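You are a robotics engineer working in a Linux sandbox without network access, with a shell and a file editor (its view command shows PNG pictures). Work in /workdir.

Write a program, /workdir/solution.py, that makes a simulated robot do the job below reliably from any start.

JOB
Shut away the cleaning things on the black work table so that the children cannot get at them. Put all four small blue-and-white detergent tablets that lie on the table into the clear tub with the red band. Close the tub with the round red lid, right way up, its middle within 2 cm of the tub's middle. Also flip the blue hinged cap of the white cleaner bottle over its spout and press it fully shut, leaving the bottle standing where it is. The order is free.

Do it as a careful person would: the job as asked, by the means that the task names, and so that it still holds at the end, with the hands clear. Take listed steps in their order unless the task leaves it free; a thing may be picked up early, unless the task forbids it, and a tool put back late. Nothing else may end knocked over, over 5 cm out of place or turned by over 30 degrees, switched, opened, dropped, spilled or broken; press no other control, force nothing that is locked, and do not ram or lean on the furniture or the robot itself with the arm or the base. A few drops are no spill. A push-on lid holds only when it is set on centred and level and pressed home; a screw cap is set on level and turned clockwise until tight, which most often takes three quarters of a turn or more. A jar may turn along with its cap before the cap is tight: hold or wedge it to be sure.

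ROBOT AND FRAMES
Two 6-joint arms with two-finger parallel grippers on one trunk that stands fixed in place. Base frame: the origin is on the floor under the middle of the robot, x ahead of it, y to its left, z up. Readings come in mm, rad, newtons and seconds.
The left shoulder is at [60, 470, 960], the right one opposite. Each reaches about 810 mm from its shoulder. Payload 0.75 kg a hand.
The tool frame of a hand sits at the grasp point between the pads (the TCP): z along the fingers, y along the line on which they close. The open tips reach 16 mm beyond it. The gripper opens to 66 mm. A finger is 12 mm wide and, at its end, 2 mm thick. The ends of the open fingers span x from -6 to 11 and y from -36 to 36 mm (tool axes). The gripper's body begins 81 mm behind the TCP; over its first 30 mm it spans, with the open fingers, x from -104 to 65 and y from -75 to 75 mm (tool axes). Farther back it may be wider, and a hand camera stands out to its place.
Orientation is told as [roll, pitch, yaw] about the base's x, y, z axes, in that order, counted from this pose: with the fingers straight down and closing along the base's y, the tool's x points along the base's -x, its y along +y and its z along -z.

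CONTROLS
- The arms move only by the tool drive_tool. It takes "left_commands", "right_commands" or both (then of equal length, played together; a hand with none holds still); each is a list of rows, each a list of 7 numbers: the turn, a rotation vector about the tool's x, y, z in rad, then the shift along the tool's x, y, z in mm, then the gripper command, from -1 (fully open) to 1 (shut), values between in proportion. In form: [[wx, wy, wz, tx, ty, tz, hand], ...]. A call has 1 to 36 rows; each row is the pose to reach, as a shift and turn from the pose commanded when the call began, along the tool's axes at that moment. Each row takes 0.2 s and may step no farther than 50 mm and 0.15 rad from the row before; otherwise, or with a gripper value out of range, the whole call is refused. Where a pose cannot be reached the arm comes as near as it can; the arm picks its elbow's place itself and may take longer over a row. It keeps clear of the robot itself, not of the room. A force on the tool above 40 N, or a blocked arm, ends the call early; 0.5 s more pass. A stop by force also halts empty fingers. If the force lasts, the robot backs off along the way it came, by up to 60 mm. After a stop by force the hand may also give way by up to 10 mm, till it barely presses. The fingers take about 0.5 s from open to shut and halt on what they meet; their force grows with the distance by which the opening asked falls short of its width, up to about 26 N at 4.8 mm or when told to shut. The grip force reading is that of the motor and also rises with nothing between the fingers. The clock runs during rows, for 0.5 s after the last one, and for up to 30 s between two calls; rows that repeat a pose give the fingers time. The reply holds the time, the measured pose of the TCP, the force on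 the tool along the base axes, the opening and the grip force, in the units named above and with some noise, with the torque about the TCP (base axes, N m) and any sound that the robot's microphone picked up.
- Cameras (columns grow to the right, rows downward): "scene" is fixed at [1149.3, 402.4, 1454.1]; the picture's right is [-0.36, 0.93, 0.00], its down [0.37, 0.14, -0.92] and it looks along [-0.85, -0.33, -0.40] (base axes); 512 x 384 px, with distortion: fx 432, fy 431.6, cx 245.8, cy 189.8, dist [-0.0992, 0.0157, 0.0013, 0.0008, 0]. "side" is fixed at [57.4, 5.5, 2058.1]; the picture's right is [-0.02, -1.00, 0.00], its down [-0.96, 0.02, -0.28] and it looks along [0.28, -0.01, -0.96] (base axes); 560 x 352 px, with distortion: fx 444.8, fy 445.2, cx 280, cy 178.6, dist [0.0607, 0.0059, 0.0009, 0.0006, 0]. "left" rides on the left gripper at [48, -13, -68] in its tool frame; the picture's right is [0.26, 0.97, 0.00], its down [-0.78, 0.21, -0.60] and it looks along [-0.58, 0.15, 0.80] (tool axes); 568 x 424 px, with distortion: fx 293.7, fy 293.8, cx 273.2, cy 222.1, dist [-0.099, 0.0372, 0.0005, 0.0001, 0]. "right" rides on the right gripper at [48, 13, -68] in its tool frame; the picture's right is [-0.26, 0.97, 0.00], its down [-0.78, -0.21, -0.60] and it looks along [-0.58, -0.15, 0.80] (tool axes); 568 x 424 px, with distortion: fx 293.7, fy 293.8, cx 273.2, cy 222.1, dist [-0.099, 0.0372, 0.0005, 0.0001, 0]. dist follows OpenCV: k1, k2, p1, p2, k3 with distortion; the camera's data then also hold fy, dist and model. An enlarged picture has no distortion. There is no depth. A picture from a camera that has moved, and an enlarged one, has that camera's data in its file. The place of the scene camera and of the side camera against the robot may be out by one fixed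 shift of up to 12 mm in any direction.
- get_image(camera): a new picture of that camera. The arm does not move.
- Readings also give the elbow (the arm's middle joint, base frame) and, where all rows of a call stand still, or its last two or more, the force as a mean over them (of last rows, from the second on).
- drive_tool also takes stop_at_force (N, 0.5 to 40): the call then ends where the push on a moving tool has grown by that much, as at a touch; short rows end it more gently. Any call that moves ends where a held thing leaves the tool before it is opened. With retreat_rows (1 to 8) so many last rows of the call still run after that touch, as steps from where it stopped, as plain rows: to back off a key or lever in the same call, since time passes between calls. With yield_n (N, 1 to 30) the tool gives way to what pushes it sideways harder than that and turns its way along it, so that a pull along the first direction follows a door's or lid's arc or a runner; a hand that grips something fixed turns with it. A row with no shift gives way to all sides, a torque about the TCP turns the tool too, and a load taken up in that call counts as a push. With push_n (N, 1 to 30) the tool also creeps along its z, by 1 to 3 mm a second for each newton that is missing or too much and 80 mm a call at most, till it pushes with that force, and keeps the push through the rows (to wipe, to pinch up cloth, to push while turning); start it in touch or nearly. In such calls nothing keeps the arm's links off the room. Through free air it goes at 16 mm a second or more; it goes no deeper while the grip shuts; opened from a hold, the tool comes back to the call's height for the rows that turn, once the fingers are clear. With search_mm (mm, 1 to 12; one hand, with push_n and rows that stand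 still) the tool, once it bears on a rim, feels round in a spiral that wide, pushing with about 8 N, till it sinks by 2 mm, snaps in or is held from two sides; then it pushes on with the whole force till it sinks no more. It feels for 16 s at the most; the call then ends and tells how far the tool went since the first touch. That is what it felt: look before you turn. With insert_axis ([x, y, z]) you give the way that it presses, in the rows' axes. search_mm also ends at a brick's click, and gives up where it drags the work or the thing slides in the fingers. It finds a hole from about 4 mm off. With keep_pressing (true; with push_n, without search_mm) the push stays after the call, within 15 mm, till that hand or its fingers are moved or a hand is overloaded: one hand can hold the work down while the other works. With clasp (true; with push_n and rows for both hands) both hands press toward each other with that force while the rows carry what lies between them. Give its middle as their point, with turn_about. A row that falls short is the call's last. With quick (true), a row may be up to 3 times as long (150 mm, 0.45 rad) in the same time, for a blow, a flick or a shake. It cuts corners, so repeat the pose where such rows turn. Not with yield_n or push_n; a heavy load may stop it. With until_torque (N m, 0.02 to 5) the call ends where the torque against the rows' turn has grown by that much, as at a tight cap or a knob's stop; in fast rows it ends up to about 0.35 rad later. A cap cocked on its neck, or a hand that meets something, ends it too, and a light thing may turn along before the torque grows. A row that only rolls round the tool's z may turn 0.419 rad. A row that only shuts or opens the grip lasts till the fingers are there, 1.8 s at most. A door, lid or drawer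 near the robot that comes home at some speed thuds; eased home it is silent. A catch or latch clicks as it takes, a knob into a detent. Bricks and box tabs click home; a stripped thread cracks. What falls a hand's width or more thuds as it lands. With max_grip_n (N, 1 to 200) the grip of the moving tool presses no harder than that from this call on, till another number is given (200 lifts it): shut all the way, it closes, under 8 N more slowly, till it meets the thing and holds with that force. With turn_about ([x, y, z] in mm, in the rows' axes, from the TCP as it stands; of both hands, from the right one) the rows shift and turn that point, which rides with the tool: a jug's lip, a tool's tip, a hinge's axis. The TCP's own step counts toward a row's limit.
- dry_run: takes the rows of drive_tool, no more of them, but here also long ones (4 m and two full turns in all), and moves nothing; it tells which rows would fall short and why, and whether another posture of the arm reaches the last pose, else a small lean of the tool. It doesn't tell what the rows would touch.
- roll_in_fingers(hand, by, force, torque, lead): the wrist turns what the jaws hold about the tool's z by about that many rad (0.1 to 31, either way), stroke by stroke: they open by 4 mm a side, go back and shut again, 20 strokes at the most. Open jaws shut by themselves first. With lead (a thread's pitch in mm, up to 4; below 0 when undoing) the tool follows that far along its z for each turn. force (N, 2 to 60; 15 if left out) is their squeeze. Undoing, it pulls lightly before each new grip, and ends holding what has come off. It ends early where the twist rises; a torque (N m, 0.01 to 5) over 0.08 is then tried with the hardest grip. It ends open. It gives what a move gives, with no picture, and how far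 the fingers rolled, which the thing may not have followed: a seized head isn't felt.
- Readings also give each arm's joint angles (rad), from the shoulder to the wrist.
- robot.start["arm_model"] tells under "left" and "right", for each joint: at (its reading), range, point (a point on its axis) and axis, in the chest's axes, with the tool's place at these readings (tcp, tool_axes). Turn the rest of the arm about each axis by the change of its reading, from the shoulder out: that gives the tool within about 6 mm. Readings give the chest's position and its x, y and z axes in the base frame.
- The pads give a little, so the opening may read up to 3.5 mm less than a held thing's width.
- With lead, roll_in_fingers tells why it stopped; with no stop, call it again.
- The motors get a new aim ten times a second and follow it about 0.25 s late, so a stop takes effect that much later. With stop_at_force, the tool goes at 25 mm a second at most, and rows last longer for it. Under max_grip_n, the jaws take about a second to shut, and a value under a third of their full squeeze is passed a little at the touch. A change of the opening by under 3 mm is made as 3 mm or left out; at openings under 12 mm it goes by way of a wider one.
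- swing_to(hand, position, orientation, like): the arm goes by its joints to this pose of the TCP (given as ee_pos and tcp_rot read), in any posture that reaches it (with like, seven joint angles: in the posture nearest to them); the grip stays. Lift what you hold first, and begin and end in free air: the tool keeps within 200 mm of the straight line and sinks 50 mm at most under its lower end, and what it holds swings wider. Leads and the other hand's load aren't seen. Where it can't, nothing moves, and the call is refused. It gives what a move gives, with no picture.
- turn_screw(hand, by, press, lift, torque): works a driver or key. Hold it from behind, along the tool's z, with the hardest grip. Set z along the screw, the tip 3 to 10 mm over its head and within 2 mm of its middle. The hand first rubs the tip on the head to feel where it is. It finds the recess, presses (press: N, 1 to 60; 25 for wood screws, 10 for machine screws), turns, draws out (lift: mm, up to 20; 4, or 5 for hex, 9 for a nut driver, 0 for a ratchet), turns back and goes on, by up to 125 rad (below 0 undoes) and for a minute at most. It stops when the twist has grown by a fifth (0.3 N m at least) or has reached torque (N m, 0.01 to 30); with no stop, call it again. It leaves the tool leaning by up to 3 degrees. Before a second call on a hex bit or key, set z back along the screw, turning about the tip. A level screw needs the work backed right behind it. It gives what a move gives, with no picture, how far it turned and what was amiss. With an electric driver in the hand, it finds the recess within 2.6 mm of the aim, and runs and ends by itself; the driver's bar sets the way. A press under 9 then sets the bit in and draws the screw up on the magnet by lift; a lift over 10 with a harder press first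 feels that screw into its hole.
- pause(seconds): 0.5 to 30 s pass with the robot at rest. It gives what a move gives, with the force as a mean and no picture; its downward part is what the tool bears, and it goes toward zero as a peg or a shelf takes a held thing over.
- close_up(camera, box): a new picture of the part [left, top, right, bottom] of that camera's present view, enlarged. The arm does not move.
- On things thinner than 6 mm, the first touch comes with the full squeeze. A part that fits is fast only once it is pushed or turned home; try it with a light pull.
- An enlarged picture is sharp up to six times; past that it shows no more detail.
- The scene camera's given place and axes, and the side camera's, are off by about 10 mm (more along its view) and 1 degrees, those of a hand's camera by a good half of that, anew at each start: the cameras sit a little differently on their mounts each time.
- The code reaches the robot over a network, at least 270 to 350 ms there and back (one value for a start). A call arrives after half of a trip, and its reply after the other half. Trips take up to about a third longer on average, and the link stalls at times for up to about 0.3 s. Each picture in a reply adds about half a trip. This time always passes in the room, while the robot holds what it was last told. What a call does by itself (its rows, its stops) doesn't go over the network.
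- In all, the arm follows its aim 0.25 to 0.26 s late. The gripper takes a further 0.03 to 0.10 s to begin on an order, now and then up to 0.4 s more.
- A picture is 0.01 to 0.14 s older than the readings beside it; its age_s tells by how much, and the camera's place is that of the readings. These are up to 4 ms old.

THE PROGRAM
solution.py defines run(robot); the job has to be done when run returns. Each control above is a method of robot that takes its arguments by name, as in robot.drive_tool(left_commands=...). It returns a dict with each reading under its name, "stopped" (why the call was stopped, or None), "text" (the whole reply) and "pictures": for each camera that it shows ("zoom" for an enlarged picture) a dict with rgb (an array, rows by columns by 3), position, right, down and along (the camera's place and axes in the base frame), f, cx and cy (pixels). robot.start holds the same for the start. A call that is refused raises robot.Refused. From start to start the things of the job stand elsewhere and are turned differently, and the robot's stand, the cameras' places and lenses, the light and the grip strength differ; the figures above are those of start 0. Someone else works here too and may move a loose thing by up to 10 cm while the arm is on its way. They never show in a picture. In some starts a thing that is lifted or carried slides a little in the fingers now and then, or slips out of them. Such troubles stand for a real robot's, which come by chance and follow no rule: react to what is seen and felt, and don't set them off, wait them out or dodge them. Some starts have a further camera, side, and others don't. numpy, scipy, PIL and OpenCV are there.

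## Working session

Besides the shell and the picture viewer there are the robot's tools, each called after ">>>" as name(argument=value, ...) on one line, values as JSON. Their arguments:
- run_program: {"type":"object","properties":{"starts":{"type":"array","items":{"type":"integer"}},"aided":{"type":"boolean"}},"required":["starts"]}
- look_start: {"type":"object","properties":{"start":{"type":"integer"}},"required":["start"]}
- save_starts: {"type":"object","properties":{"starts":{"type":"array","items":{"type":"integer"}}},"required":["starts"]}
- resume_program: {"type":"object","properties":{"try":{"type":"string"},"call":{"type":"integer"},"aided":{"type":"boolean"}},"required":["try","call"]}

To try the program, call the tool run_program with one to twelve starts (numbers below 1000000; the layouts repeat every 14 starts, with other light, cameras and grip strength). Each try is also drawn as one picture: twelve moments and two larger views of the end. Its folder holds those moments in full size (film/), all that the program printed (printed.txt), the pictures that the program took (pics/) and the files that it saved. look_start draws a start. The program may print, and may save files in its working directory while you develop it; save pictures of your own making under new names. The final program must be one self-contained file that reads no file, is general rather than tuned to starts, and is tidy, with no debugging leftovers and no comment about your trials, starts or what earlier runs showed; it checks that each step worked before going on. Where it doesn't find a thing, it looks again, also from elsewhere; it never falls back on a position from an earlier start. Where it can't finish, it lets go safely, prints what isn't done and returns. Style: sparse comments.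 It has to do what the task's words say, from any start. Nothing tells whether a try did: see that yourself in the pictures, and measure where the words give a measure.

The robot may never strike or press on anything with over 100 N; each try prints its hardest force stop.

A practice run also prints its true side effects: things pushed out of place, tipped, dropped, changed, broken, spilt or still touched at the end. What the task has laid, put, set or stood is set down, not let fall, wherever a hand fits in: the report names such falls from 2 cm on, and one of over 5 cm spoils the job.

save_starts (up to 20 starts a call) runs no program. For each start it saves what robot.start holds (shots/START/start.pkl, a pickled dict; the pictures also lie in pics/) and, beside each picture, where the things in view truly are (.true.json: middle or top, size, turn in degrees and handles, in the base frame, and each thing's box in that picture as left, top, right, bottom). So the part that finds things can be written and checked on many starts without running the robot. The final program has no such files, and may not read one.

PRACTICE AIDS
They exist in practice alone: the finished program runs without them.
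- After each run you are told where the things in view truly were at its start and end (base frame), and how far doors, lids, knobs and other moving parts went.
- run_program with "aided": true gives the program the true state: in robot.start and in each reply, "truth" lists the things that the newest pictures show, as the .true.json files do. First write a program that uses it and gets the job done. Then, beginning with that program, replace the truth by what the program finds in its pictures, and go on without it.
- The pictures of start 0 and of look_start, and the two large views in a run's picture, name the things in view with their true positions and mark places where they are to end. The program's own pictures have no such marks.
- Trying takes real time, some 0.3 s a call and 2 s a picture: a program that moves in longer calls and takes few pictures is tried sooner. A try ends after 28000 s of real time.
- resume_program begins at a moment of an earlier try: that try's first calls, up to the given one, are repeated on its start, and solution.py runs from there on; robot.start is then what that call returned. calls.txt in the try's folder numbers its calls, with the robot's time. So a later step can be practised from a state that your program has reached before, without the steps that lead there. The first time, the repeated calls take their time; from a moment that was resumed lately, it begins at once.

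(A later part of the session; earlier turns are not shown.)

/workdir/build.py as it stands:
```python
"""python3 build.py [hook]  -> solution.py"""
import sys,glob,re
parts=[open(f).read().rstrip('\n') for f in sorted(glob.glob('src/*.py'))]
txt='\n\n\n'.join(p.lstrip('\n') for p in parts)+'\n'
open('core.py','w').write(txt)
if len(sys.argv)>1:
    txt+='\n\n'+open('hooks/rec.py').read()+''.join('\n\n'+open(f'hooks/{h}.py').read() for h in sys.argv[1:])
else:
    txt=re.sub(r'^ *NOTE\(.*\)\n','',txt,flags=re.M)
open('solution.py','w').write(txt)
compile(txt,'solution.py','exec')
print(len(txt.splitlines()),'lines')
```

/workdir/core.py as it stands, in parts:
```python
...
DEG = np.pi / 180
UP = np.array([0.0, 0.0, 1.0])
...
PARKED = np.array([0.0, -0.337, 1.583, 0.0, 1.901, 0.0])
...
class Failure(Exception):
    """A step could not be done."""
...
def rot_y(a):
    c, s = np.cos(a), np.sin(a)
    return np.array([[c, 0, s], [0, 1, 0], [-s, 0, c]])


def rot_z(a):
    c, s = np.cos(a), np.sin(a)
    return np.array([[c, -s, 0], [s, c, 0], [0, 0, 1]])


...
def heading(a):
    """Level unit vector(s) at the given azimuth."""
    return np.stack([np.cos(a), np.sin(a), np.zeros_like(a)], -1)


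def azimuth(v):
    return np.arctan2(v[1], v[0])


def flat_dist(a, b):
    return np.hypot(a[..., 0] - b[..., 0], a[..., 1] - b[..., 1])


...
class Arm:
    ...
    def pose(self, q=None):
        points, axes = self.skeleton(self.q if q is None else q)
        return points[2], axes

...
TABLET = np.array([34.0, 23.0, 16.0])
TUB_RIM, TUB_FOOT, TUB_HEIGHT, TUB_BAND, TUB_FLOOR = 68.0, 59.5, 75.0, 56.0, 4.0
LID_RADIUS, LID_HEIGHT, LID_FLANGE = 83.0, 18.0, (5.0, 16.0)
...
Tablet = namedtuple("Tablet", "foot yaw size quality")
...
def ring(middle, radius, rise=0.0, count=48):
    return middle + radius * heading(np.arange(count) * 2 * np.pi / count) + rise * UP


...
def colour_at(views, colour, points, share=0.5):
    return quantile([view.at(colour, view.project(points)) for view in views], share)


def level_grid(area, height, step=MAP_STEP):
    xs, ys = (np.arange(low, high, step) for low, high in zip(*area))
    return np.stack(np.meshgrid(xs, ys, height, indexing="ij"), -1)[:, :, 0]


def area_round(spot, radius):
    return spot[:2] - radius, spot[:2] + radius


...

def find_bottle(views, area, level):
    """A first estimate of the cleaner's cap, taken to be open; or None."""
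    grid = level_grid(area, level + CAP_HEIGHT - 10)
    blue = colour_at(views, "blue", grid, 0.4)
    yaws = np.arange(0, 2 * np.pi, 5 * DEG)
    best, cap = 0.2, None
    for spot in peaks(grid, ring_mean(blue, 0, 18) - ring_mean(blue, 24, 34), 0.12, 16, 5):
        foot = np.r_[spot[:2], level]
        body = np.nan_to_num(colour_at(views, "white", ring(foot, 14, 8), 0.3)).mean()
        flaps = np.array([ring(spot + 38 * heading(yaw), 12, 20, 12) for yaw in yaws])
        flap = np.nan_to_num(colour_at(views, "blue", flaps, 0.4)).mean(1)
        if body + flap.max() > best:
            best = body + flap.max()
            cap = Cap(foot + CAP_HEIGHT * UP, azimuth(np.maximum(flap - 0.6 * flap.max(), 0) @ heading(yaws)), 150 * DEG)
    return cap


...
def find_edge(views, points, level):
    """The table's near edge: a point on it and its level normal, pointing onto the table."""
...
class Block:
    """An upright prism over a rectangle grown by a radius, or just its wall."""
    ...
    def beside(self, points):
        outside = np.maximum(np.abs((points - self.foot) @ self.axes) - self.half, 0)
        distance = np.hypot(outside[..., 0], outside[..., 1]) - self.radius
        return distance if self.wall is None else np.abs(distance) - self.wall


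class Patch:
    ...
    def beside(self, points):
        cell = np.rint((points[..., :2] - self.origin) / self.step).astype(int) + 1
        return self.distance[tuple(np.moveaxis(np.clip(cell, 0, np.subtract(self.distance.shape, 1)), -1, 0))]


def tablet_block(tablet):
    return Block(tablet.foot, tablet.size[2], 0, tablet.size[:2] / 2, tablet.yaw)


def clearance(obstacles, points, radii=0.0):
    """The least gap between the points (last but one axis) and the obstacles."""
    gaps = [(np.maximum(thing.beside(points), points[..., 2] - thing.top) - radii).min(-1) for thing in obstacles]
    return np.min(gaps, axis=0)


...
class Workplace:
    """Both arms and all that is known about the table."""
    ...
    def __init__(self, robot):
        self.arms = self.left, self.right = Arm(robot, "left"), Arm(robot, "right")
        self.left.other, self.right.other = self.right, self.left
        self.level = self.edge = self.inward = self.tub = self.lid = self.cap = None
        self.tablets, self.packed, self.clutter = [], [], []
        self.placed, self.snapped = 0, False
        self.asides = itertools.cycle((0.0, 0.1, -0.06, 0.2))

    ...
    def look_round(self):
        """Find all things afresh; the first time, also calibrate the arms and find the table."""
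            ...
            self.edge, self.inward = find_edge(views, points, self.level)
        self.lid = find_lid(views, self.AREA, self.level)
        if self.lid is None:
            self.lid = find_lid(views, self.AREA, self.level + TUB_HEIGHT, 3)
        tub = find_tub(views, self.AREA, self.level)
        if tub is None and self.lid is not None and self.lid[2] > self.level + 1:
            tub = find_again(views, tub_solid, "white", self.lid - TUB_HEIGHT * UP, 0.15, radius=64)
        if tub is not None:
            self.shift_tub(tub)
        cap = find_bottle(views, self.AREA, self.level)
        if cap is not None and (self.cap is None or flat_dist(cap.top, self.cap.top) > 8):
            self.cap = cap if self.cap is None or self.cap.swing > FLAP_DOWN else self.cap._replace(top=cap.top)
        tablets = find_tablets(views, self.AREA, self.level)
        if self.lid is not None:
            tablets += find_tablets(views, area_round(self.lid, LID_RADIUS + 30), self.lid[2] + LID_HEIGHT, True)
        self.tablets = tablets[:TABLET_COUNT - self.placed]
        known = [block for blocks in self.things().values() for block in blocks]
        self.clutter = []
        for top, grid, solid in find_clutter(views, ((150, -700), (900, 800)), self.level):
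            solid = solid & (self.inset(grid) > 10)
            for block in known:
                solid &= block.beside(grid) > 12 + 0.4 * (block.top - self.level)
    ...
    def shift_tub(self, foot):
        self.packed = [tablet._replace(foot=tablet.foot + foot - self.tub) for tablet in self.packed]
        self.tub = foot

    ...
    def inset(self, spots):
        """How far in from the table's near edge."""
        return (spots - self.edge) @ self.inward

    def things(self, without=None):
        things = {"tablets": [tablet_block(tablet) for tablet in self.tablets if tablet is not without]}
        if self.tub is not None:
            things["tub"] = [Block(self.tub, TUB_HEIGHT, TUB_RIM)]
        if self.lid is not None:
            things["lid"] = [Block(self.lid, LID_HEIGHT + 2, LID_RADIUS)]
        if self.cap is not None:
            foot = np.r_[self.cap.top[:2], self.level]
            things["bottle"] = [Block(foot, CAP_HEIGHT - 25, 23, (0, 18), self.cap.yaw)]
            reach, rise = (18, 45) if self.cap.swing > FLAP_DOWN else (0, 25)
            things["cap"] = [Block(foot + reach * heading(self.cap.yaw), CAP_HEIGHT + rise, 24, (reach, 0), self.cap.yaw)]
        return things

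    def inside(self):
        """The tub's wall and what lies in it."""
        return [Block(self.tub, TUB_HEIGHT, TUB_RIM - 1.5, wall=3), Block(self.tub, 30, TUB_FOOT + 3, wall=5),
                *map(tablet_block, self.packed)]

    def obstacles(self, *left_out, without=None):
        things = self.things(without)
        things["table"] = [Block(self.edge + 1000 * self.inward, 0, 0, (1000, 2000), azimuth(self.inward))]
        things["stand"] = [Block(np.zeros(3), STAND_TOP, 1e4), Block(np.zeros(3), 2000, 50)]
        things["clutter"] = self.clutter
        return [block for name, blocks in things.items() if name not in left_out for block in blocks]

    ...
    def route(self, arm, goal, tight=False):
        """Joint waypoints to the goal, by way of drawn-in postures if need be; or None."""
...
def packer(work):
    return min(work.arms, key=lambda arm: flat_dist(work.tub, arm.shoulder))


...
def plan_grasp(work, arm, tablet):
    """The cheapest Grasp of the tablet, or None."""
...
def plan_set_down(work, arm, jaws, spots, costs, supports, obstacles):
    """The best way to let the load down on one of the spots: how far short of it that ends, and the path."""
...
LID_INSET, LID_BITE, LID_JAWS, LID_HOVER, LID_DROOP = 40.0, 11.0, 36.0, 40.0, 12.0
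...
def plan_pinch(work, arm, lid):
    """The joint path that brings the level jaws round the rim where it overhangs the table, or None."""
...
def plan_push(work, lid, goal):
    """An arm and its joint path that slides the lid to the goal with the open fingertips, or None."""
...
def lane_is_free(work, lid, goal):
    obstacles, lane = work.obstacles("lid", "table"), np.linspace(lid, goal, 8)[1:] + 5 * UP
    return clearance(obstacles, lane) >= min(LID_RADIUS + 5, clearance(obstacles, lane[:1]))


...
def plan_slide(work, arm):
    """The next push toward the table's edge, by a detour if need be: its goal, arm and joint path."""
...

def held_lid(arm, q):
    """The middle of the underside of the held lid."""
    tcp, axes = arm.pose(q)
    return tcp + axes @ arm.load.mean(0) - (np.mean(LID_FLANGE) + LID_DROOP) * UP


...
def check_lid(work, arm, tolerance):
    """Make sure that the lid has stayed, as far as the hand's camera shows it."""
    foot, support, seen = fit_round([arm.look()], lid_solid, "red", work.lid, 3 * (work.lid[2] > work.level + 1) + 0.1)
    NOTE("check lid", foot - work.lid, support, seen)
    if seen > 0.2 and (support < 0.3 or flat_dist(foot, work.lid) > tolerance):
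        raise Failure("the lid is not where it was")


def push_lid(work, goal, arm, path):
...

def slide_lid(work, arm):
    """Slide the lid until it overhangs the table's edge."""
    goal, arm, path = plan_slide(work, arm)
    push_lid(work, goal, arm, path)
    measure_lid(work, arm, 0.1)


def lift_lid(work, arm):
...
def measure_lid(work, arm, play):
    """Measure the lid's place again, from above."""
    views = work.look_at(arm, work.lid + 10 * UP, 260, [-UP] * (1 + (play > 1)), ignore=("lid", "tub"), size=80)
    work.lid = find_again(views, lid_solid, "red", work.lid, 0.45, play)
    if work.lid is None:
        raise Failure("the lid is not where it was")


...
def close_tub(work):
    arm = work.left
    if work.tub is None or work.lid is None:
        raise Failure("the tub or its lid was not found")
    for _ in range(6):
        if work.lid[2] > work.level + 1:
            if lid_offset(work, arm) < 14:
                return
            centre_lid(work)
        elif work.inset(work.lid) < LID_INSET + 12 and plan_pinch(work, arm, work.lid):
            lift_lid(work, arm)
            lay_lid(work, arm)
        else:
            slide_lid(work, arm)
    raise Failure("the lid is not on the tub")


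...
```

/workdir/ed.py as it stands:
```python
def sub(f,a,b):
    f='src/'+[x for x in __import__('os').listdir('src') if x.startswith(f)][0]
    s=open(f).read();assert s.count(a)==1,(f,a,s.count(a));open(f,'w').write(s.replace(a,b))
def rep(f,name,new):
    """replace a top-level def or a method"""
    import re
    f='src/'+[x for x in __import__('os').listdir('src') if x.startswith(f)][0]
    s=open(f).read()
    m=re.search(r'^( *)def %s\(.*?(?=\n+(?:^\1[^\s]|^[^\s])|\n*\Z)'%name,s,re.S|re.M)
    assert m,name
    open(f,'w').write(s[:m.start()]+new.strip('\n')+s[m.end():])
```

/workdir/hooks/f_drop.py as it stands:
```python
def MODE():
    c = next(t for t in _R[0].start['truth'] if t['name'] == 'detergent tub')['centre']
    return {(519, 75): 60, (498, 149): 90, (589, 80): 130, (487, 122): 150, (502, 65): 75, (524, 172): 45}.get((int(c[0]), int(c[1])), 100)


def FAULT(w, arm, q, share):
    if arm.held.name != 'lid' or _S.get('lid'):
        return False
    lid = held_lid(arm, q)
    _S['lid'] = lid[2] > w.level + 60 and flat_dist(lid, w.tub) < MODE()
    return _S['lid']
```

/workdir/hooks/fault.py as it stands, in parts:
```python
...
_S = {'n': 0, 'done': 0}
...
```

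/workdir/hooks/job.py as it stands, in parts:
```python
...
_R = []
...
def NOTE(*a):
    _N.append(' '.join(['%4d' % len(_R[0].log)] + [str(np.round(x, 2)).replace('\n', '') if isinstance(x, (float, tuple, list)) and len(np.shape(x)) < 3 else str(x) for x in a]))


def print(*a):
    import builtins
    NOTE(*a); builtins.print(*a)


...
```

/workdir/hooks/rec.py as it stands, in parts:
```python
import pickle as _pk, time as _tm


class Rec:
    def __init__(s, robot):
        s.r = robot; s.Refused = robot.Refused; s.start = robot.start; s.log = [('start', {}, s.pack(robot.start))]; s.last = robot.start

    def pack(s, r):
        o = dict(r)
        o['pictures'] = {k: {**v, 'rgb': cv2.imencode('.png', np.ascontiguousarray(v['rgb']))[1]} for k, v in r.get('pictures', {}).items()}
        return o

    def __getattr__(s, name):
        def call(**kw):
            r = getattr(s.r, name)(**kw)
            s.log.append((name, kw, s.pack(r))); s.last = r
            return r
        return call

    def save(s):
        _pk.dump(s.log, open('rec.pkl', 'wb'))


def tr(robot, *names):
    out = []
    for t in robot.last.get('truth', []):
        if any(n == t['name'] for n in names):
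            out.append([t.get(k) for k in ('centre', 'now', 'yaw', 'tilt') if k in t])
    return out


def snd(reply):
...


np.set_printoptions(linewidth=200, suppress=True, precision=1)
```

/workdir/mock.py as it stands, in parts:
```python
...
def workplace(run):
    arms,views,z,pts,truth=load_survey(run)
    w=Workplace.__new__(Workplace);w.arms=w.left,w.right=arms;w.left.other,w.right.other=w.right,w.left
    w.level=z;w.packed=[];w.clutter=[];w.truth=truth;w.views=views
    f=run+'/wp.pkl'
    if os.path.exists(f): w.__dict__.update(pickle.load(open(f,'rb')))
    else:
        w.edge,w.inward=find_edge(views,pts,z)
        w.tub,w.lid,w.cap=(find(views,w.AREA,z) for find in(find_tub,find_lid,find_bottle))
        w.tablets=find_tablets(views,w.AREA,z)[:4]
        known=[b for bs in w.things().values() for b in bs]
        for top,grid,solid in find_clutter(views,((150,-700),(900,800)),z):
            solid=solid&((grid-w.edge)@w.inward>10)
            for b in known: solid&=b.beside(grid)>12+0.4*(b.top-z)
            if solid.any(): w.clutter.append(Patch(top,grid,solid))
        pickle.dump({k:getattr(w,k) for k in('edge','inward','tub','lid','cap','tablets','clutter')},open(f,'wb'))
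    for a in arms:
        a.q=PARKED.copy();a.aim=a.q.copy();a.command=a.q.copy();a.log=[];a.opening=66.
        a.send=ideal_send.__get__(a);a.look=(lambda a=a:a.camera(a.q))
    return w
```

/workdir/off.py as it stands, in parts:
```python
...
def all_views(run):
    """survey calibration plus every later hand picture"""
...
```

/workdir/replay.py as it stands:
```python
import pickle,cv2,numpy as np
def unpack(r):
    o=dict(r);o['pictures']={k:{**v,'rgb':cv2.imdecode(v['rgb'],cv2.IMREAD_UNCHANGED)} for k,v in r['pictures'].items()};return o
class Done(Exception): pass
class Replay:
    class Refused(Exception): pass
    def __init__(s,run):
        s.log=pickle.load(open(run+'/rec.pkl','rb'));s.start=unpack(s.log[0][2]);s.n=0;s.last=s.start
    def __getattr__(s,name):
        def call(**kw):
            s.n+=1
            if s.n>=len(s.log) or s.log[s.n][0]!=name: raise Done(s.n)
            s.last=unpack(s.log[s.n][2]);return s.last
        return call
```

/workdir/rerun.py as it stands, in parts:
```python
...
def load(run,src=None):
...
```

```bash
cd /workdir; grep -E "packed|picked" runs/028_start45/notes.txt runs/023_start45/notes.txt runs/023_start51/notes.txt | cut -d: -f2; cat audit.py | head -40
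```

```text
  92 picked left [475.   74.7 930.8] 18 22.4
  99 packed 11 [ 30.1 -10.6  11. ] [ 29.7 -10.9   4. ] 1
 108 picked left [647.8 252.2 930.8] 20 22.4
 116 packed 7 [ 27.8 -10.3  25. ] [ 27.8 -10.3  20. ] 0
 125 picked left [ 360.4 -108.4  930.8] 29 22.4
 132 packed 21 [ 34.8 -10.6  41.2] [ 34.8 -10.6  36. ] 0
 141 picked left [402.6  23.  930.8] 28 23.0
 148 packed 32 [-12.  -35.1  35.1] [-12.5 -36.4   4. ] 1
  92 picked left [475.3  75.  929.9] 18 22.4
  99 packed 11 [ 29.8 -10.9  14.5] [ 29.9 -10.9   4. ] 0
 108 picked left [648.3 252.6 929.9] 20 22.4
 116 packed 7 [ 29.5 -12.3  25.8] [ 29.8 -12.8  20. ] 0
 124 picked left [ 361.1 -107.5  929.9] 29 22.4
 131 packed 25 [ 0.2 -0.4 27.3] [-0.1  0.   4. ] 0
 139 picked left [403.8  22.9 929.9] 26 22.4
 146 packed 15 [-0.2  6.3 35.7] [-0.2  6.3 20. ] 0
  87 picked left [375.5 151.9 928.3] 18 22.3
  94 packed 5 [18.4 -4.4  9.7] [18.3 -4.6  4. ] 0
 103 picked left [338.8 -29.9 928.3] 24 22.3
 110 packed 8 [16.  -0.5 25.9] [15.5  0.2 20. ] 0
 118 picked left [337.5  19.  928.3] 21 22.3
 125 packed 29 [ -5.2 -34.1  32.6] [ -4.7 -36.2   4. ] 1
 136 picked left [608.2 301.6 928.3] 29 22.3
 143 packed 14 [ -5.5 -34.6  32.9] [ -5.4 -34.9  20. ] 0
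"""moves of the job's things over a recorded aided try"""
import sys
from replay import *
for run in sys.argv[1].split(','):
    R=Replay(run);last={}
    for i,(name,kw,r) in enumerate(R.log):
        for t in r.get('truth',[]):
            if t['name'] in sys.argv[2:]:
                c=np.array(t['centre'])
                if t['name'] not in last or np.linalg.norm(c-last[t['name']])>4:
                    print(run[-7:],i,name,round(r['time'],1),t['name'],c,t.get('yaw'),t.get('tilt'),'L',np.round(r['left_ee_pos']),'R',np.round(r['right_ee_pos']));last[t['name']]=c
```

```bash
cd /workdir; nproc; cat > t.py <<'EOF'
from mock import *
import multiprocessing as mp
core.NOTE=lambda *a:None
def packing(work,arm,jaws,side,stack):
    spots = level_grid(area_round(work.tub, 42), work.level + TUB_FLOOR, 6.0).reshape(-1, 3)
    spots = spots[flat_dist(spots, work.tub) < 42]
    for tablet in work.packed:
        c = tablet_block(tablet._replace(size=tablet.size - [20, 14, 0]))
        spots[:, 2] = np.where(c.beside(spots) <= 0, np.maximum(c.top, spots[:, 2]), spots[:, 2])
    across=heading(azimuth(work.tub-arm.shoulder)+np.pi/2)
    costs = stack * (spots[:, 2] - work.level - TUB_FLOOR) ** 2 - 0.12 * flat_dist(spots, work.tub)-side*np.abs((spots-work.tub)@across)
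    return plan_set_down(work, arm, jaws, spots, costs, work.inside(), work.obstacles("tub", "table"))
def job(a):
    k,side,stack=a
    w=workplace('sv/%d'%k);arm=packer(w);out=[]
    gs=sorted([(g.cost,i,g) for i,t in enumerate(w.tablets) for g in [plan_grasp(w,arm,t)] if g],key=lambda o:o[0])
    gs=(gs+gs)[:4];w.tablets=[]
    for _,_,g in gs:
        arm.load=g.load;fall,path=packing(w,arm,g.width+7.4,side,stack)
        tcp,axes=arm.pose(path[-1]);load=tcp+arm.load@axes.T
        yaw=azimuth(np.linalg.eigh(np.cov(load[:,:2].T))[1][:,1]);foot=load.mean(0)
        below=[b.top for b in map(tablet_block,w.packed) if b.beside(foot)<2]
        w.packed.append(Tablet(np.r_[foot[:2],max(below,default=w.level+TUB_FLOOR)],yaw,TABLET,1))
        out.append('%2.0f%s'%(fall,' ^*!'[int(round((w.packed[-1].foot[2]-w.level-4)/16))]))
    return ''.join(out)
K=(3,12,9,1,7,0,5)
with mp.Pool(min(8,os.cpu_count())) as p:
  for side,stack in((0,.025),(0.2,.025),(0.4,.025),(0.7,.025),(0.4,0.04)):
    print(side,stack,' | '.join(p.map(job,[(k,side,stack) for k in K])),flush=True)
EOF
OMP_NUM_THREADS=1 timeout 570 python3 t.py
```

```text
2
0 0.025 11  5^30 19^ | 11  8^28 18^ |  6  9^26 16^ |  6  9^14  9^ |  4  8  4^ 8^ |  6  9  5^11^ |  6  8  4^ 9^
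0.2 0.025 11  5^26 17^ | 11  8^30 23^ |  7  9^23 11^ |  6  9^14  9^ |  5  5  4^ 7^ |  6  5  5^ 9^ |  6  9  4^ 8^
0.4 0.025 11  5^26 17^ | 11  9^30 23^ |  7  9^26 14^ |  6  9^14  9^ |  7  5  6^ 9^ |  9  4 11^ 5^ |  7  8  4^ 8^
0.7 0.025 11  5^26 17^ | 11  9^30 23^ |  7  9^26 14^ |  6  9^19 11^ |  7  5  9^ 9^ |  9  4 11^ 5^ |  7  8  4^10^
0.4 0.04 11  5^26 17^ | 11  9^30 34^ |  7 17  7^ 8^ |  6  9^14  9^ |  7  5  6^ 9^ |  9  4 11^ 5^ |  7  8  4^ 8^
```

```bash
cd /workdir; cat > t.py <<'EOF'
from mock import *
core.NOTE=lambda *a:None
w=workplace('sv/3');arm=w.left
gs=sorted([(g.cost,i,g) for i,t in enumerate(w.tablets) for g in [plan_grasp(w,arm,t)] if g],key=lambda o:o[0]);w.tablets=[]
g=gs[0][2];arm.load=g.load;jaws=g.width+7.4
print([ (round(c),np.round(np.degrees(np.arccos(-arm.pose(x.path[-1])[1][2,2])))) for c,_,x in gs])
az=azimuth(w.tub-arm.shoulder)
def fmap():
  for a in range(36,-13,-12):
    row=[]
    for b in range(36,-37,-12):
        s=w.tub+a*heading(az)+b*heading(az+np.pi/2)+4*UP
        if flat_dist(s,w.tub)>43: row.append('  .   ');continue
        f,p=plan_set_down(w,arm,jaws,s[None],np.zeros(1),w.inside(),w.obstacles('tub','table'))
        row.append('%3.0f/%2.0f'%(f,np.degrees(np.arccos(-arm.pose(p[-1])[1][2,2]))) if p else '  x   ')
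    print(a,'\t',' '.join(row))
fmap()
EOF
timeout 570 python3 t.py
```

```text
[(22, np.float64(15.0)), (25, np.float64(30.0)), (27, np.float64(20.0)), (32, np.float64(30.0))]
36 	   .      .     22/40  25/35  22/40   .      .   
24 	   .     22/40  20/30  21/30  20/30  22/40   .   
12 	  36/40  30/30  26/30  26/30  26/30  26/35  36/40
0 	  37/35  34/35  28/25  26/25  34/25  34/35  37/35
-12 	  47/35  39/35  39/25  32/25  39/25  39/35  47/35
```

```bash
cd /workdir; cat > t.py <<'EOF'
from mock import *
import multiprocessing as mp
core.NOTE=lambda *a:None
def job(k):
    w=workplace('sv/%d'%k);w.tablets=[];arm=w.left;w.cap=w.cap._replace(swing=0.)
    lid0=w.lid;s='';bad=[]
    for az in range(0,360,30):
      for d in (95,):
        w.lid=lid0+d*heading(az*DEG)
        if w.inset(w.lid)<10 or clearance(w.obstacles('lid','table'),(w.lid+5*UP)[None])<LID_RADIUS: s+='-';continue
        p0=w.lid
        try:
            for n in range(5):
                if w.inset(w.lid)<LID_INSET+12 and plan_pinch(w,arm,w.lid): break
                g,a,p=plan_slide(w,arm)
                if not w.route(a,p[0]): raise Failure('route')
                w.lid=g
            else: raise Failure('loop')
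            s+=str(n)
        except Failure as e: s+='X';bad.append((p0[:2].round(),str(e)))
    print(k,s,bad,flush=True)
with mp.Pool(2) as p: p.map(job,range(14),1)
EOF
OMP_NUM_THREADS=1 timeout 570 python3 t.py
```

```text
1 11110---0111 []
0 --1111011111 []
2 11110---0111 []
3 111110001111 []
5 111110001111 []
4 --1111111112 []
7 111111001111 []
6 111111-01111 []
8 111110-01111 []
9 1-1111011111 []
10 11110---0111 []
11 11111---0111 []
13 11110---0111 []
12 111110001111 []
```

```bash
cd /workdir; rm -rf src_v2; cp -r src src_v2; cat > e1.py <<'EOF'
from ed import *
sub('c_','''def find_bottle(views, area, level):''','''def find_leaning(views, tub):
    """The spot under the middle of the lid if it leans on the tub's rim, or None."""
    rings, best, spot = np.array([ring(0, LID_RADIUS - 9), ring(0, LID_RADIUS + 9)]), 0.2, None
    for az, tilt in itertools.product(np.arange(0, 360, 4) * DEG, np.arange(26, 57, 3) * DEG):
        axes = rot_z(az) @ rot_y(tilt)
        middle = tub + (TUB_RIM + TUB_HEIGHT / np.tan(tilt)) * heading(az) + axes @ [-LID_RADIUS, 0, 8]
        within, beyond = np.nan_to_num(colour_at(views, "red", middle + rings @ axes.T)).mean(1)
        if within - beyond > best:
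            best, spot = within - beyond, np.r_[middle[:2], tub[2]]
    NOTE("leaning", spot, best)
    return spot


def find_bottle(views, area, level):''')
sub('d_','''            self.shift_tub(tub)
        cap = find_bottle''','''            self.shift_tub(tub)
        self.leaning = False
        if self.lid is None and self.tub is not None:
            self.lid = find_leaning(views, self.tub)
            self.leaning = self.lid is not None
        cap = find_bottle''')
sub('d_','self.placed, self.snapped = 0, False','self.placed, self.snapped, self.leaning = 0, False, False')
sub('d_','[Block(self.lid, LID_HEIGHT + 2, LID_RADIUS)]','[Block(self.lid, 1.5 * LID_RADIUS if self.leaning else LID_HEIGHT + 2, LID_RADIUS)]')
sub('g_','''    if seen > 0.2 and (support''','''    if not work.leaning and seen > 0.2 and (support''')
sub('g_','''def slide_lid(work, arm):
    """Slide the lid until it overhangs the table's edge."""
    goal, arm, path = plan_slide(work, arm)
    push_lid(work, goal, arm, path)
    measure_lid(work, arm, 0.1)
''','''def slide_lid(work, arm):
    """Slide the lid toward the table's edge or, if it leans on the tub, off its rim."""
    goal, arm, path = plan_slide_off(work) if work.leaning else plan_slide(work, arm)
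    push_lid(work, goal, arm, path)
    work.leaning = False
    measure_lid(work, arm, 0.1)
''')
sub('g_','''def held_lid(arm, q):''','''def plan_slide_off(work):
    """A push that takes the leaning lid sideways off the tub's rim: its goal, arm and joint path."""
    for turn in (75, -75, 60, -60, 90, -90):
        way = heading(azimuth(work.lid - work.tub) + turn * DEG)
        goal = next(spot for spot in work.lid + np.outer(range(40, 200, 5), way)
                    if flat_dist(spot, work.tub) > TUB_RIM + LID_RADIUS + 20)
        if work.inset(goal) > LID_INSET and lane_is_free(work, work.lid, goal):
            push = plan_push(work, work.lid - 12 * way, goal)
            if push:
                return goal, *push
    raise Failure("the lid leans on the tub")


def held_lid(arm, q):''')
sub('g_','elif work.inset(work.lid) < LID_INSET + 12 and plan_pinch','elif not work.leaning and work.inset(work.lid) < LID_INSET + 12 and plan_pinch')
EOF
python3 e1.py; python3 build.py; sed -i 's/w.level=z;w.packed=\[\]/w.leaning=False;w.level=z;w.packed=[]/' mock.py; cat > t.py <<'EOF'
from mock import *
core.NOTE=print
run='runs/028_start42'
arms,views,z,pts,truth=all_views(run)
w=Workplace.__new__(Workplace);w.arms=w.left,w.right=arms;w.left.other,w.right.other=w.right,w.left
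w.level=z;w.edge,w.inward=find_edge(views[:20],pts,z);w.tub=w.cap=None;w.packed=[];w.placed=4;w.leaning=False
w.tour=lambda:views[:20];w.look_round();print(w.tub,w.lid);find_leaning(views[:20],w.tub)
late=[v for v in views if v.n>175]
for k in range(3):
    w.tour=lambda:late[20*k:20*k+20];t=time.time();w.look_round();w.cap=w.cap._replace(swing=0.);print(w.tub,w.lid,w.leaning,time.time()-t)
    for a in arms:a.q=PARKED.copy();a.opening=66.
    g,a,p=plan_slide_off(w);print(g,a.side,w.route(a,p[0]) is not None)
EOF
timeout 570 python3 t.py
```

```text
1737 lines
cal time 5.2
[517.66  74.08 930.  ] [406.49 357.47 930.  ]
leaning None 0.2
leaning [395.38 128.72 930.  ] 0.3318476
[518.33  73.98 930.  ] [395.38 128.72 930.  ] True 6.621083498001099
[350.64  28.23 930.  ] left True
leaning [395.28 128.11 930.  ] 0.31589296
[518.24  73.36 930.  ] [395.28 128.11 930.  ] True 6.624101638793945
[350.54  27.62 930.  ] left True
leaning [395.41 128.2  930.  ] 0.3493056
[518.36  73.46 930.  ] [395.41 128.2  930.  ] True 6.723927021026611
[350.67  27.71 930.  ] left True
```

```bash
cd /workdir; cat > e1.py <<'EOF'
from ed import *
sub('g_','(75, -75, 60, -60, 90, -90)','(-75, -60, -90, 75, 60, 90)')
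EOF
python3 e1.py; sed -i 's/return {(519, 75).*/return {(519, 75): 60, (498, 149): 62, (589, 80): 58, (487, 122): 55, (502, 65): 65, (524, 172): 60}.get((int(c[0]), int(c[1])), 60)/' hooks/f_drop.py; python3 build.py job fault f_drop
```

```text
1860 lines
```

>>> run_program(starts=[42,44,45,46,47], aided=true)

```text
start 42: the program ran to its end; ended at 604 s after 253 calls; force stops 0; side effects: none; picture: runs/029_start42/film.png
truly, at the start (base frame, mm): detergent tablet middle [339.0, -39.0, 936.0], turned -159.0 degrees; detergent tub middle [519.0, 75.0, 966.0], turned -99.0 degrees; detergent tablet middle [323.0, 107.0, 936.0], turned -94.0 degrees; detergent tablet middle [603.0, 237.0, 936.0], turned -112.0 degrees; detergent tablet middle [380.0, -87.0, 936.0], turned 4.0 degrees; red tub lid middle [407.0, 359.0, 937.0], turned 120.0 degrees; cream cleaner flip lid middle [530.0, -70.0, 1142.0], turned to 150.0 degrees (shut 0.0, open 150.0); brass pestle middle [575.0, 635.0, 998.0], turned -90.0 degrees; sour cherry middle [593.0, 401.0, 942.0], turned -90.0 degrees; sour cherry middle [593.0, 378.0, 942.0], turned -90.0 degrees; saucer middle [605.0, 390.0, 937.0], turned -90.0 degrees; sour cherry middle [616.0, 401.0, 942.0], turned -90.0 degrees; side plate middle [620.0, -455.0, 937.0], turned -90.0 degrees; sour cherry middle [616.0, 378.0, 942.0], turned -90.0 degrees; brass mortar middle [640.0, 540.0, 964.0], turned -90.0 degrees; pomegranate half middle [650.0, -294.0, 947.0], turned -90.0 degrees
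truly, at the end (base frame, mm): detergent tablet middle [549.0, 76.0, 940.0], turned -51.0 degrees; detergent tub middle [519.0, 75.0, 966.0], turned -99.0 degrees; detergent tablet middle [532.0, 46.0, 940.0], turned 118.0 degrees; detergent tablet middle [552.0, 80.0, 956.0], turned -33.0 degrees; detergent tablet middle [532.0, 43.0, 956.0], turned -61.0 degrees; red tub lid middle [515.0, 77.0, 1012.0], turned 118.0 degrees; cream cleaner flip lid middle [490.0, -70.0, 1138.0], turned to -0.0 degrees (shut 0.0, open 150.0); brass pestle middle [575.0, 635.0, 998.0], turned -90.0 degrees; sour cherry middle [593.0, 401.0, 942.0], turned -90.0 degrees; sour cherry middle [593.0, 378.0, 942.0], turned -90.0 degrees; saucer middle [605.0, 390.0, 937.0], turned -90.0 degrees; sour cherry middle [616.0, 401.0, 942.0], turned -90.0 degrees; sour cherry middle [616.0, 378.0, 942.0], turned -90.0 degrees; side plate middle [620.0, -455.0, 937.0], turned -90.0 degrees; brass mortar middle [640.0, 540.0, 964.0], turned -90.0 degrees; cherry stoner plunger middle [730.0, 380.0, 1071.0], slid to -0.0 (shut 0.0, open 22.0)
truly, parts that move: cream cleaner flip lid turns from 0 (shut) to 150 (open) degrees: 150 at the start, -0 to 150 on the way, -0 at the end; cherry stoner plunger slides from 0 (shut) to 22 (open) mm: -0 at the start, -0 to -0 on the way, -0 at the end; press lever turns from 0 (shut) to 62 (open) degrees: 0 at the start, 0 to 0 on the way, 0 at the end
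Setback: the lid slipped out.
Done.

start 44: the program ran to its end; ended at 665 s after 273 calls; force stops 0; side effects: none; picture: runs/029_start44/film.png
truly, at the start (base frame, mm): detergent tablet middle [259.0, 123.0, 936.0], turned 147.0 degrees; detergent tub middle [498.0, 149.0, 966.0], turned -14.0 degrees; detergent tablet middle [288.0, 178.0, 936.0], turned 70.0 degrees; detergent tablet middle [493.0, 335.0, 936.0], turned -114.0 degrees; detergent tablet middle [270.0, -29.0, 936.0], turned -123.0 degrees; red tub lid middle [311.0, 328.0, 937.0], turned -96.0 degrees; cream cleaner flip lid middle [480.0, -20.0, 1142.0], turned to 150.0 degrees (shut 0.0, open 150.0); sour cherry middle [543.0, 451.0, 942.0], turned -90.0 degrees; sour cherry middle [543.0, 428.0, 942.0], turned -90.0 degrees; saucer middle [555.0, 440.0, 937.0], turned -90.0 degrees; sour cherry middle [566.0, 451.0, 942.0], turned -90.0 degrees; sour cherry middle [566.0, 428.0, 942.0], turned -90.0 degrees; side plate middle [570.0, -405.0, 937.0], turned -90.0 degrees; brass pestle middle [525.0, 685.0, 998.0], turned -90.0 degrees; brass mortar middle [590.0, 590.0, 964.0], turned -90.0 degrees; cherry stoner plunger middle [680.0, 430.0, 1071.0], slid to -0.0 (shut 0.0, open 22.0)
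truly, at the end (base frame, mm): detergent tablet middle [481.0, 149.0, 956.0], turned 53.0 degrees; detergent tub middle [498.0, 149.0, 966.0], turned -14.0 degrees; detergent tablet middle [481.0, 145.0, 940.0], turned 173.0 degrees; detergent tablet middle [522.0, 155.0, 940.0], turned 3.0 degrees; detergent tablet middle [522.0, 156.0, 956.0], turned -16.0 degrees; red tub lid middle [496.0, 147.0, 1011.0], turned -86.0 degrees; cream cleaner flip lid middle [440.0, -20.0, 1138.0], turned to -0.0 degrees (shut 0.0, open 150.0); sour cherry middle [543.0, 451.0, 942.0], turned -90.0 degrees; sour cherry middle [543.0, 428.0, 942.0], turned -90.0 degrees; saucer middle [555.0, 440.0, 937.0], turned -90.0 degrees; sour cherry middle [566.0, 451.0, 942.0], turned -90.0 degrees; sour cherry middle [566.0, 428.0, 942.0], turned -90.0 degrees; brass pestle middle [525.0, 685.0, 998.0], turned -90.0 degrees; side plate middle [570.0, -405.0, 937.0], turned -90.0 degrees; brass mortar middle [590.0, 590.0, 964.0], turned -90.0 degrees; cherry stoner plunger middle [680.0, 430.0, 1071.0], slid to -0.0 (shut 0.0, open 22.0)
truly, parts that move: cream cleaner flip lid turns from 0 (shut) to 150 (open) degrees: 150 at the start, -0 to 150 on the way, -0 at the end; cherry stoner plunger slides from 0 (shut) to 22 (open) mm: -0 at the start, -0 to -0 on the way, -0 at the end; press lever turns from 0 (shut) to 62 (open) degrees: 0 at the start, 0 to 0 on the way, 0 at the end
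Setback: the lid slipped out.
Done.

start 45: the program ran to its end; ended at 637 s after 260 calls; force stops 0; side effects: none; picture: runs/029_start45/film.png
truly, at the start (base frame, mm): detergent tablet middle [402.0, 17.0, 936.0], turned 44.0 degrees; detergent tub middle [589.0, 80.0, 966.0], turned 82.0 degrees; detergent tablet middle [475.0, 67.0, 936.0], turned -12.0 degrees; detergent tablet middle [651.0, 242.0, 936.0], turned 143.0 degrees; detergent tablet middle [358.0, -114.0, 936.0], turned 174.0 degrees; red tub lid middle [437.0, 313.0, 937.0], turned -156.0 degrees; cream cleaner flip lid middle [580.0, -70.0, 1142.0], turned to 150.0 degrees (shut 0.0, open 150.0); brass pestle middle [625.0, 635.0, 998.0], turned -90.0 degrees; sour cherry middle [643.0, 401.0, 942.0], turned -90.0 degrees; sour cherry middle [643.0, 378.0, 942.0], turned -90.0 degrees; saucer middle [655.0, 390.0, 937.0], turned -90.0 degrees; sour cherry middle [666.0, 401.0, 942.0], turned -90.0 degrees; sour cherry middle [666.0, 378.0, 942.0], turned -90.0 degrees; side plate middle [670.0, -455.0, 937.0], turned -90.0 degrees; brass mortar middle [690.0, 540.0, 964.0], turned -90.0 degrees
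truly, at the end (base frame, mm): detergent tablet middle [592.0, 43.0, 940.0], turned -174.0 degrees; detergent tub middle [588.0, 80.0, 966.0], turned 82.0 degrees; detergent tablet middle [616.0, 68.0, 940.0], turned -17.0 degrees; detergent tablet middle [617.0, 66.0, 956.0], turned 160.0 degrees; detergent tablet middle [596.0, 48.0, 956.0], turned 163.0 degrees; red tub lid middle [585.0, 78.0, 1012.0], turned -140.0 degrees; cream cleaner flip lid middle [540.0, -70.0, 1138.0], turned to 0.0 degrees (shut 0.0, open 150.0); brass pestle middle [625.0, 635.0, 998.0], turned -90.0 degrees; sour cherry middle [643.0, 401.0, 942.0], turned -90.0 degrees; sour cherry middle [643.0, 378.0, 942.0], turned -90.0 degrees; saucer middle [655.0, 390.0, 937.0], turned -90.0 degrees; sour cherry middle [666.0, 401.0, 942.0], turned -90.0 degrees; sour cherry middle [666.0, 378.0, 942.0], turned -90.0 degrees; side plate middle [670.0, -455.0, 937.0], turned -90.0 degrees; brass mortar middle [690.0, 540.0, 964.0], turned -90.0 degrees
truly, parts that move: cream cleaner flip lid turns from 0 (shut) to 150 (open) degrees: 150 at the start, 0 to 150 on the way, 0 at the end; cherry stoner plunger slides from 0 (shut) to 22 (open) mm: -0 at the start, -0 to -0 on the way, -0 at the end; press lever turns from 0 (shut) to 62 (open) degrees: 0 at the start, 0 to 0 on the way, 0 at the end
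Setback: the lid slipped out.
Done.

start 46: the program ran to its end; ended at 475 s after 189 calls; force stops 0; side effects: none; picture: runs/029_start46/film.png
truly, at the start (base frame, mm): detergent tablet middle [368.0, -15.0, 936.0], turned -119.0 degrees; detergent tub middle [487.0, 122.0, 966.0], turned -87.0 degrees; detergent tablet middle [285.0, 162.0, 936.0], turned -95.0 degrees; detergent tablet middle [505.0, 256.0, 936.0], turned -49.0 degrees; detergent tablet middle [245.0, -111.0, 936.0], turned -107.0 degrees; red tub lid middle [372.0, 353.0, 937.0], turned 8.0 degrees; cream cleaner flip lid middle [480.0, -70.0, 1142.0], turned to 150.0 degrees (shut 0.0, open 150.0); brass pestle middle [525.0, 635.0, 998.0], turned -90.0 degrees; sour cherry middle [543.0, 401.0, 942.0], turned -90.0 degrees; sour cherry middle [543.0, 378.0, 942.0], turned -90.0 degrees; saucer middle [555.0, 390.0, 937.0], turned -90.0 degrees; side plate middle [570.0, -455.0, 937.0], turned -90.0 degrees; sour cherry middle [566.0, 401.0, 942.0], turned -90.0 degrees; sour cherry middle [566.0, 378.0, 942.0], turned -90.0 degrees; brass mortar middle [590.0, 540.0, 964.0], turned -90.0 degrees; cherry stoner plunger middle [680.0, 380.0, 1071.0], slid to -0.0 (shut 0.0, open 22.0)
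truly, at the end (base frame, mm): detergent tablet middle [486.0, 130.0, 956.0], turned -155.0 degrees; detergent tub middle [493.0, 119.0, 966.0], turned -85.0 degrees; detergent tablet middle [505.0, 102.0, 940.0], turned -145.0 degrees; detergent tablet middle [488.0, 130.0, 940.0], turned -45.0 degrees; detergent tablet middle [512.0, 101.0, 956.0], turned -76.0 degrees; red tub lid middle [493.0, 116.0, 1011.0], turned 9.0 degrees; cream cleaner flip lid middle [440.0, -70.0, 1138.0], turned to 0.0 degrees (shut 0.0, open 150.0); brass pestle middle [525.0, 635.0, 998.0], turned -90.0 degrees; sour cherry middle [543.0, 401.0, 942.0], turned -90.0 degrees; sour cherry middle [543.0, 378.0, 942.0], turned -90.0 degrees; saucer middle [555.0, 390.0, 937.0], turned -90.0 degrees; sour cherry middle [566.0, 401.0, 942.0], turned -90.0 degrees; side plate middle [570.0, -455.0, 937.0], turned -90.0 degrees; sour cherry middle [566.0, 378.0, 942.0], turned -90.0 degrees; brass mortar middle [590.0, 540.0, 964.0], turned -90.0 degrees; cherry stoner plunger middle [680.0, 380.0, 1071.0], slid to -0.0 (shut 0.0, open 22.0)
truly, parts that move: cream cleaner flip lid turns from 0 (shut) to 150 (open) degrees: 150 at the start, 0 to 150 on the way, 0 at the end; cherry stoner plunger slides from 0 (shut) to 22 (open) mm: -0 at the start, -0 to -0 on the way, -0 at the end; press lever turns from 0 (shut) to 62 (open) degrees: 0 at the start, 0 to 0 on the way, 0 at the end
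Done.

start 47: the program ran to its end; ended at 649 s after 264 calls; force stops 0; side effects: none; picture: runs/029_start47/film.png
truly, at the start (base frame, mm): detergent tablet middle [243.0, 68.0, 936.0], turned 107.0 degrees; detergent tub middle [502.0, 65.0, 966.0], turned -178.0 degrees; detergent tablet middle [238.0, 127.0, 936.0], turned -47.0 degrees; detergent tablet middle [495.0, 192.0, 936.0], turned -6.0 degrees; detergent tablet middle [333.0, -75.0, 936.0], turned 159.0 degrees; red tub lid middle [330.0, 259.0, 937.0], turned -179.0 degrees; cream cleaner flip lid middle [480.0, -70.0, 1142.0], turned to 150.0 degrees (shut 0.0, open 150.0); brass pestle middle [525.0, 635.0, 998.0], turned -90.0 degrees; sour cherry middle [543.0, 401.0, 942.0], turned -90.0 degrees; sour cherry middle [543.0, 378.0, 942.0], turned -90.0 degrees; saucer middle [555.0, 390.0, 937.0], turned -90.0 degrees; sour cherry middle [566.0, 401.0, 942.0], turned -90.0 degrees; side plate middle [570.0, -455.0, 937.0], turned -90.0 degrees; sour cherry middle [566.0, 378.0, 942.0], turned -90.0 degrees; brass mortar middle [590.0, 540.0, 964.0], turned -90.0 degrees; cherry stoner plunger middle [680.0, 380.0, 1071.0], slid to -0.0 (shut 0.0, open 22.0)
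truly, at the end (base frame, mm): detergent tablet middle [514.0, 36.0, 940.0], turned -62.0 degrees; detergent tub middle [502.0, 65.0, 966.0], turned -178.0 degrees; detergent tablet middle [528.0, 79.0, 940.0], turned 91.0 degrees; detergent tablet middle [530.0, 75.0, 956.0], turned 118.0 degrees; detergent tablet middle [515.0, 41.0, 956.0], turned 118.0 degrees; red tub lid middle [500.0, 63.0, 1012.0], turned -174.0 degrees; cream cleaner flip lid middle [440.0, -70.0, 1138.0], turned to 0.0 degrees (shut 0.0, open 150.0); brass pestle middle [525.0, 635.0, 998.0], turned -90.0 degrees; sour cherry middle [543.0, 401.0, 942.0], turned -90.0 degrees; sour cherry middle [543.0, 378.0, 942.0], turned -90.0 degrees; saucer middle [555.0, 390.0, 937.0], turned -90.0 degrees; sour cherry middle [566.0, 401.0, 942.0], turned -90.0 degrees; side plate middle [570.0, -455.0, 937.0], turned -90.0 degrees; sour cherry middle [566.0, 378.0, 942.0], turned -90.0 degrees; brass mortar middle [590.0, 540.0, 964.0], turned -90.0 degrees; cherry stoner plunger middle [680.0, 380.0, 1071.0], slid to -0.0 (shut 0.0, open 22.0)
truly, parts that move: cream cleaner flip lid turns from 0 (shut) to 150 (open) degrees: 150 at the start, 0 to 150 on the way, 0 at the end; cherry stoner plunger slides from 0 (shut) to 22 (open) mm: -0 at the start, -0 to -0 on the way, -0 at the end; press lever turns from 0 (shut) to 62 (open) degrees: 0 at the start, 0 to 0 on the way, 0 at the end
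Setback: the lid slipped out.
Done.
```

```bash
cd /workdir; for r in runs/029_*; do echo "== $r"; awk '/INJECT/{p=1} p' $r/notes.txt | grep -v "again white" | head -24; done
```

```text
== runs/029_start42
 184 INJECT drop lid [ 390.4   70.2 1066.7]
 185 Setback: the lid slipped out.
 235    again red [ 1.  -0.3  0. ] 1.0
 239 closed [-50.5  14.1  75. ]
 241 check lid [ 0.1 -0.2 -1. ] 0.98 0.72
 244 check lid [ 0.4 -0.6  0.6] 0.63 0.63
 249    again red [-4.4  1.   0. ] 0.93
 253 closed [-3.7  1.3 75. ]
 254 Done.
== runs/029_start44
 184 INJECT drop lid [ 368.3  148.4 1065.4]
 185 Setback: the lid slipped out.
 233 check lid [-0.2  0.9 -0.6] 0.88 0.68
 236 check lid [ 0.2  0.4 -0.1] 0.83 0.6
 240    again red [ 4.  -3.5  0. ] 0.99
 245 check lid [-14.5   6.2  -0.9] 0.89 0.62
 256    again red [-0.2 -0.5  0. ] 0.79
 269    again red [ 1.4 -2.6  0. ] 0.92
 273 closed [-1.  -3.2 75. ]
 274 Done.
== runs/029_start45
 172 INJECT drop lid [ 459.8   87.4 1069.3]
 173 Setback: the lid slipped out.
 221 check lid [ 0.4 -0.9 -0.2] 1.0 0.72
 224 check lid [ 0.5 -0.9  0.3] 1.0 0.43
 227    again red [3.  4.9 0. ] 0.99
 233 check lid [-7.5  5.2 -1.1] 0.69 0.7
 243    again red [1.4 2.8 0. ] 0.9
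 256    again red [ 0.1 -1.9  0. ] 0.8
 260 closed [-2.6 -2.4 75. ]
 261 Done.
== runs/029_start46
 174 INJECT drop lid [ 370.3  116.8 1067.1]
 185    again red [ 8.6 -5.6  0. ] 0.94
 189 closed [ 0.1 -3.1 75. ]
 190 Done.
== runs/029_start47
 175 INJECT drop lid [ 372.1   65.9 1067.2]
 176 Setback: the lid slipped out.
 224 check lid [-0.5 -0.4 -1.2] 1.0 0.4
 227 check lid [0. 0. 0.] 0.0 0.12
 230    again red [-0.6  1.5  0. ] 0.98
 235 check lid [-10.7   9.3  -1.2] 0.9 0.7
 247    again red [-0.2  2.   0. ] 0.94
 260    again red [ 0.9 -1.7  0. ] 0.84
 264 closed [-1.6 -1.8 75. ]
 265 Done.
```

```bash
cd /workdir; cat > hooks/f_lean.py <<'EOF'
def MODE():
    c = next(t for t in _R[0].start['truth'] if t['name'] == 'detergent tub')['centre']
    return {(519, 75): (100, 180), (498, 149): (120, 150), (589, 80): (85, 200), (487, 122): (110, 120)}.get((int(c[0]), int(c[1])), (100, 170))


_plan_carry, _lay = plan_carry, lay_lid


def plan_carry(work, arm):
    if _S.get('laid'):
        return _plan_carry(work, arm)
    tub, (d, az) = work.tub, MODE()
    work.tub = tub + d * heading(az * DEG)
    try:
        return _plan_carry(work, arm)
    finally:
        work.tub = tub


def lay_lid(work, arm):
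    _lay(work, arm)
    if not _S.get('laid'):
        NOTE('INJECT lean')
    _S['laid'] = True


def FAULT(w, arm, q, share):
    return False
EOF
python3 build.py job fault f_lean
```

```text
1877 lines
```

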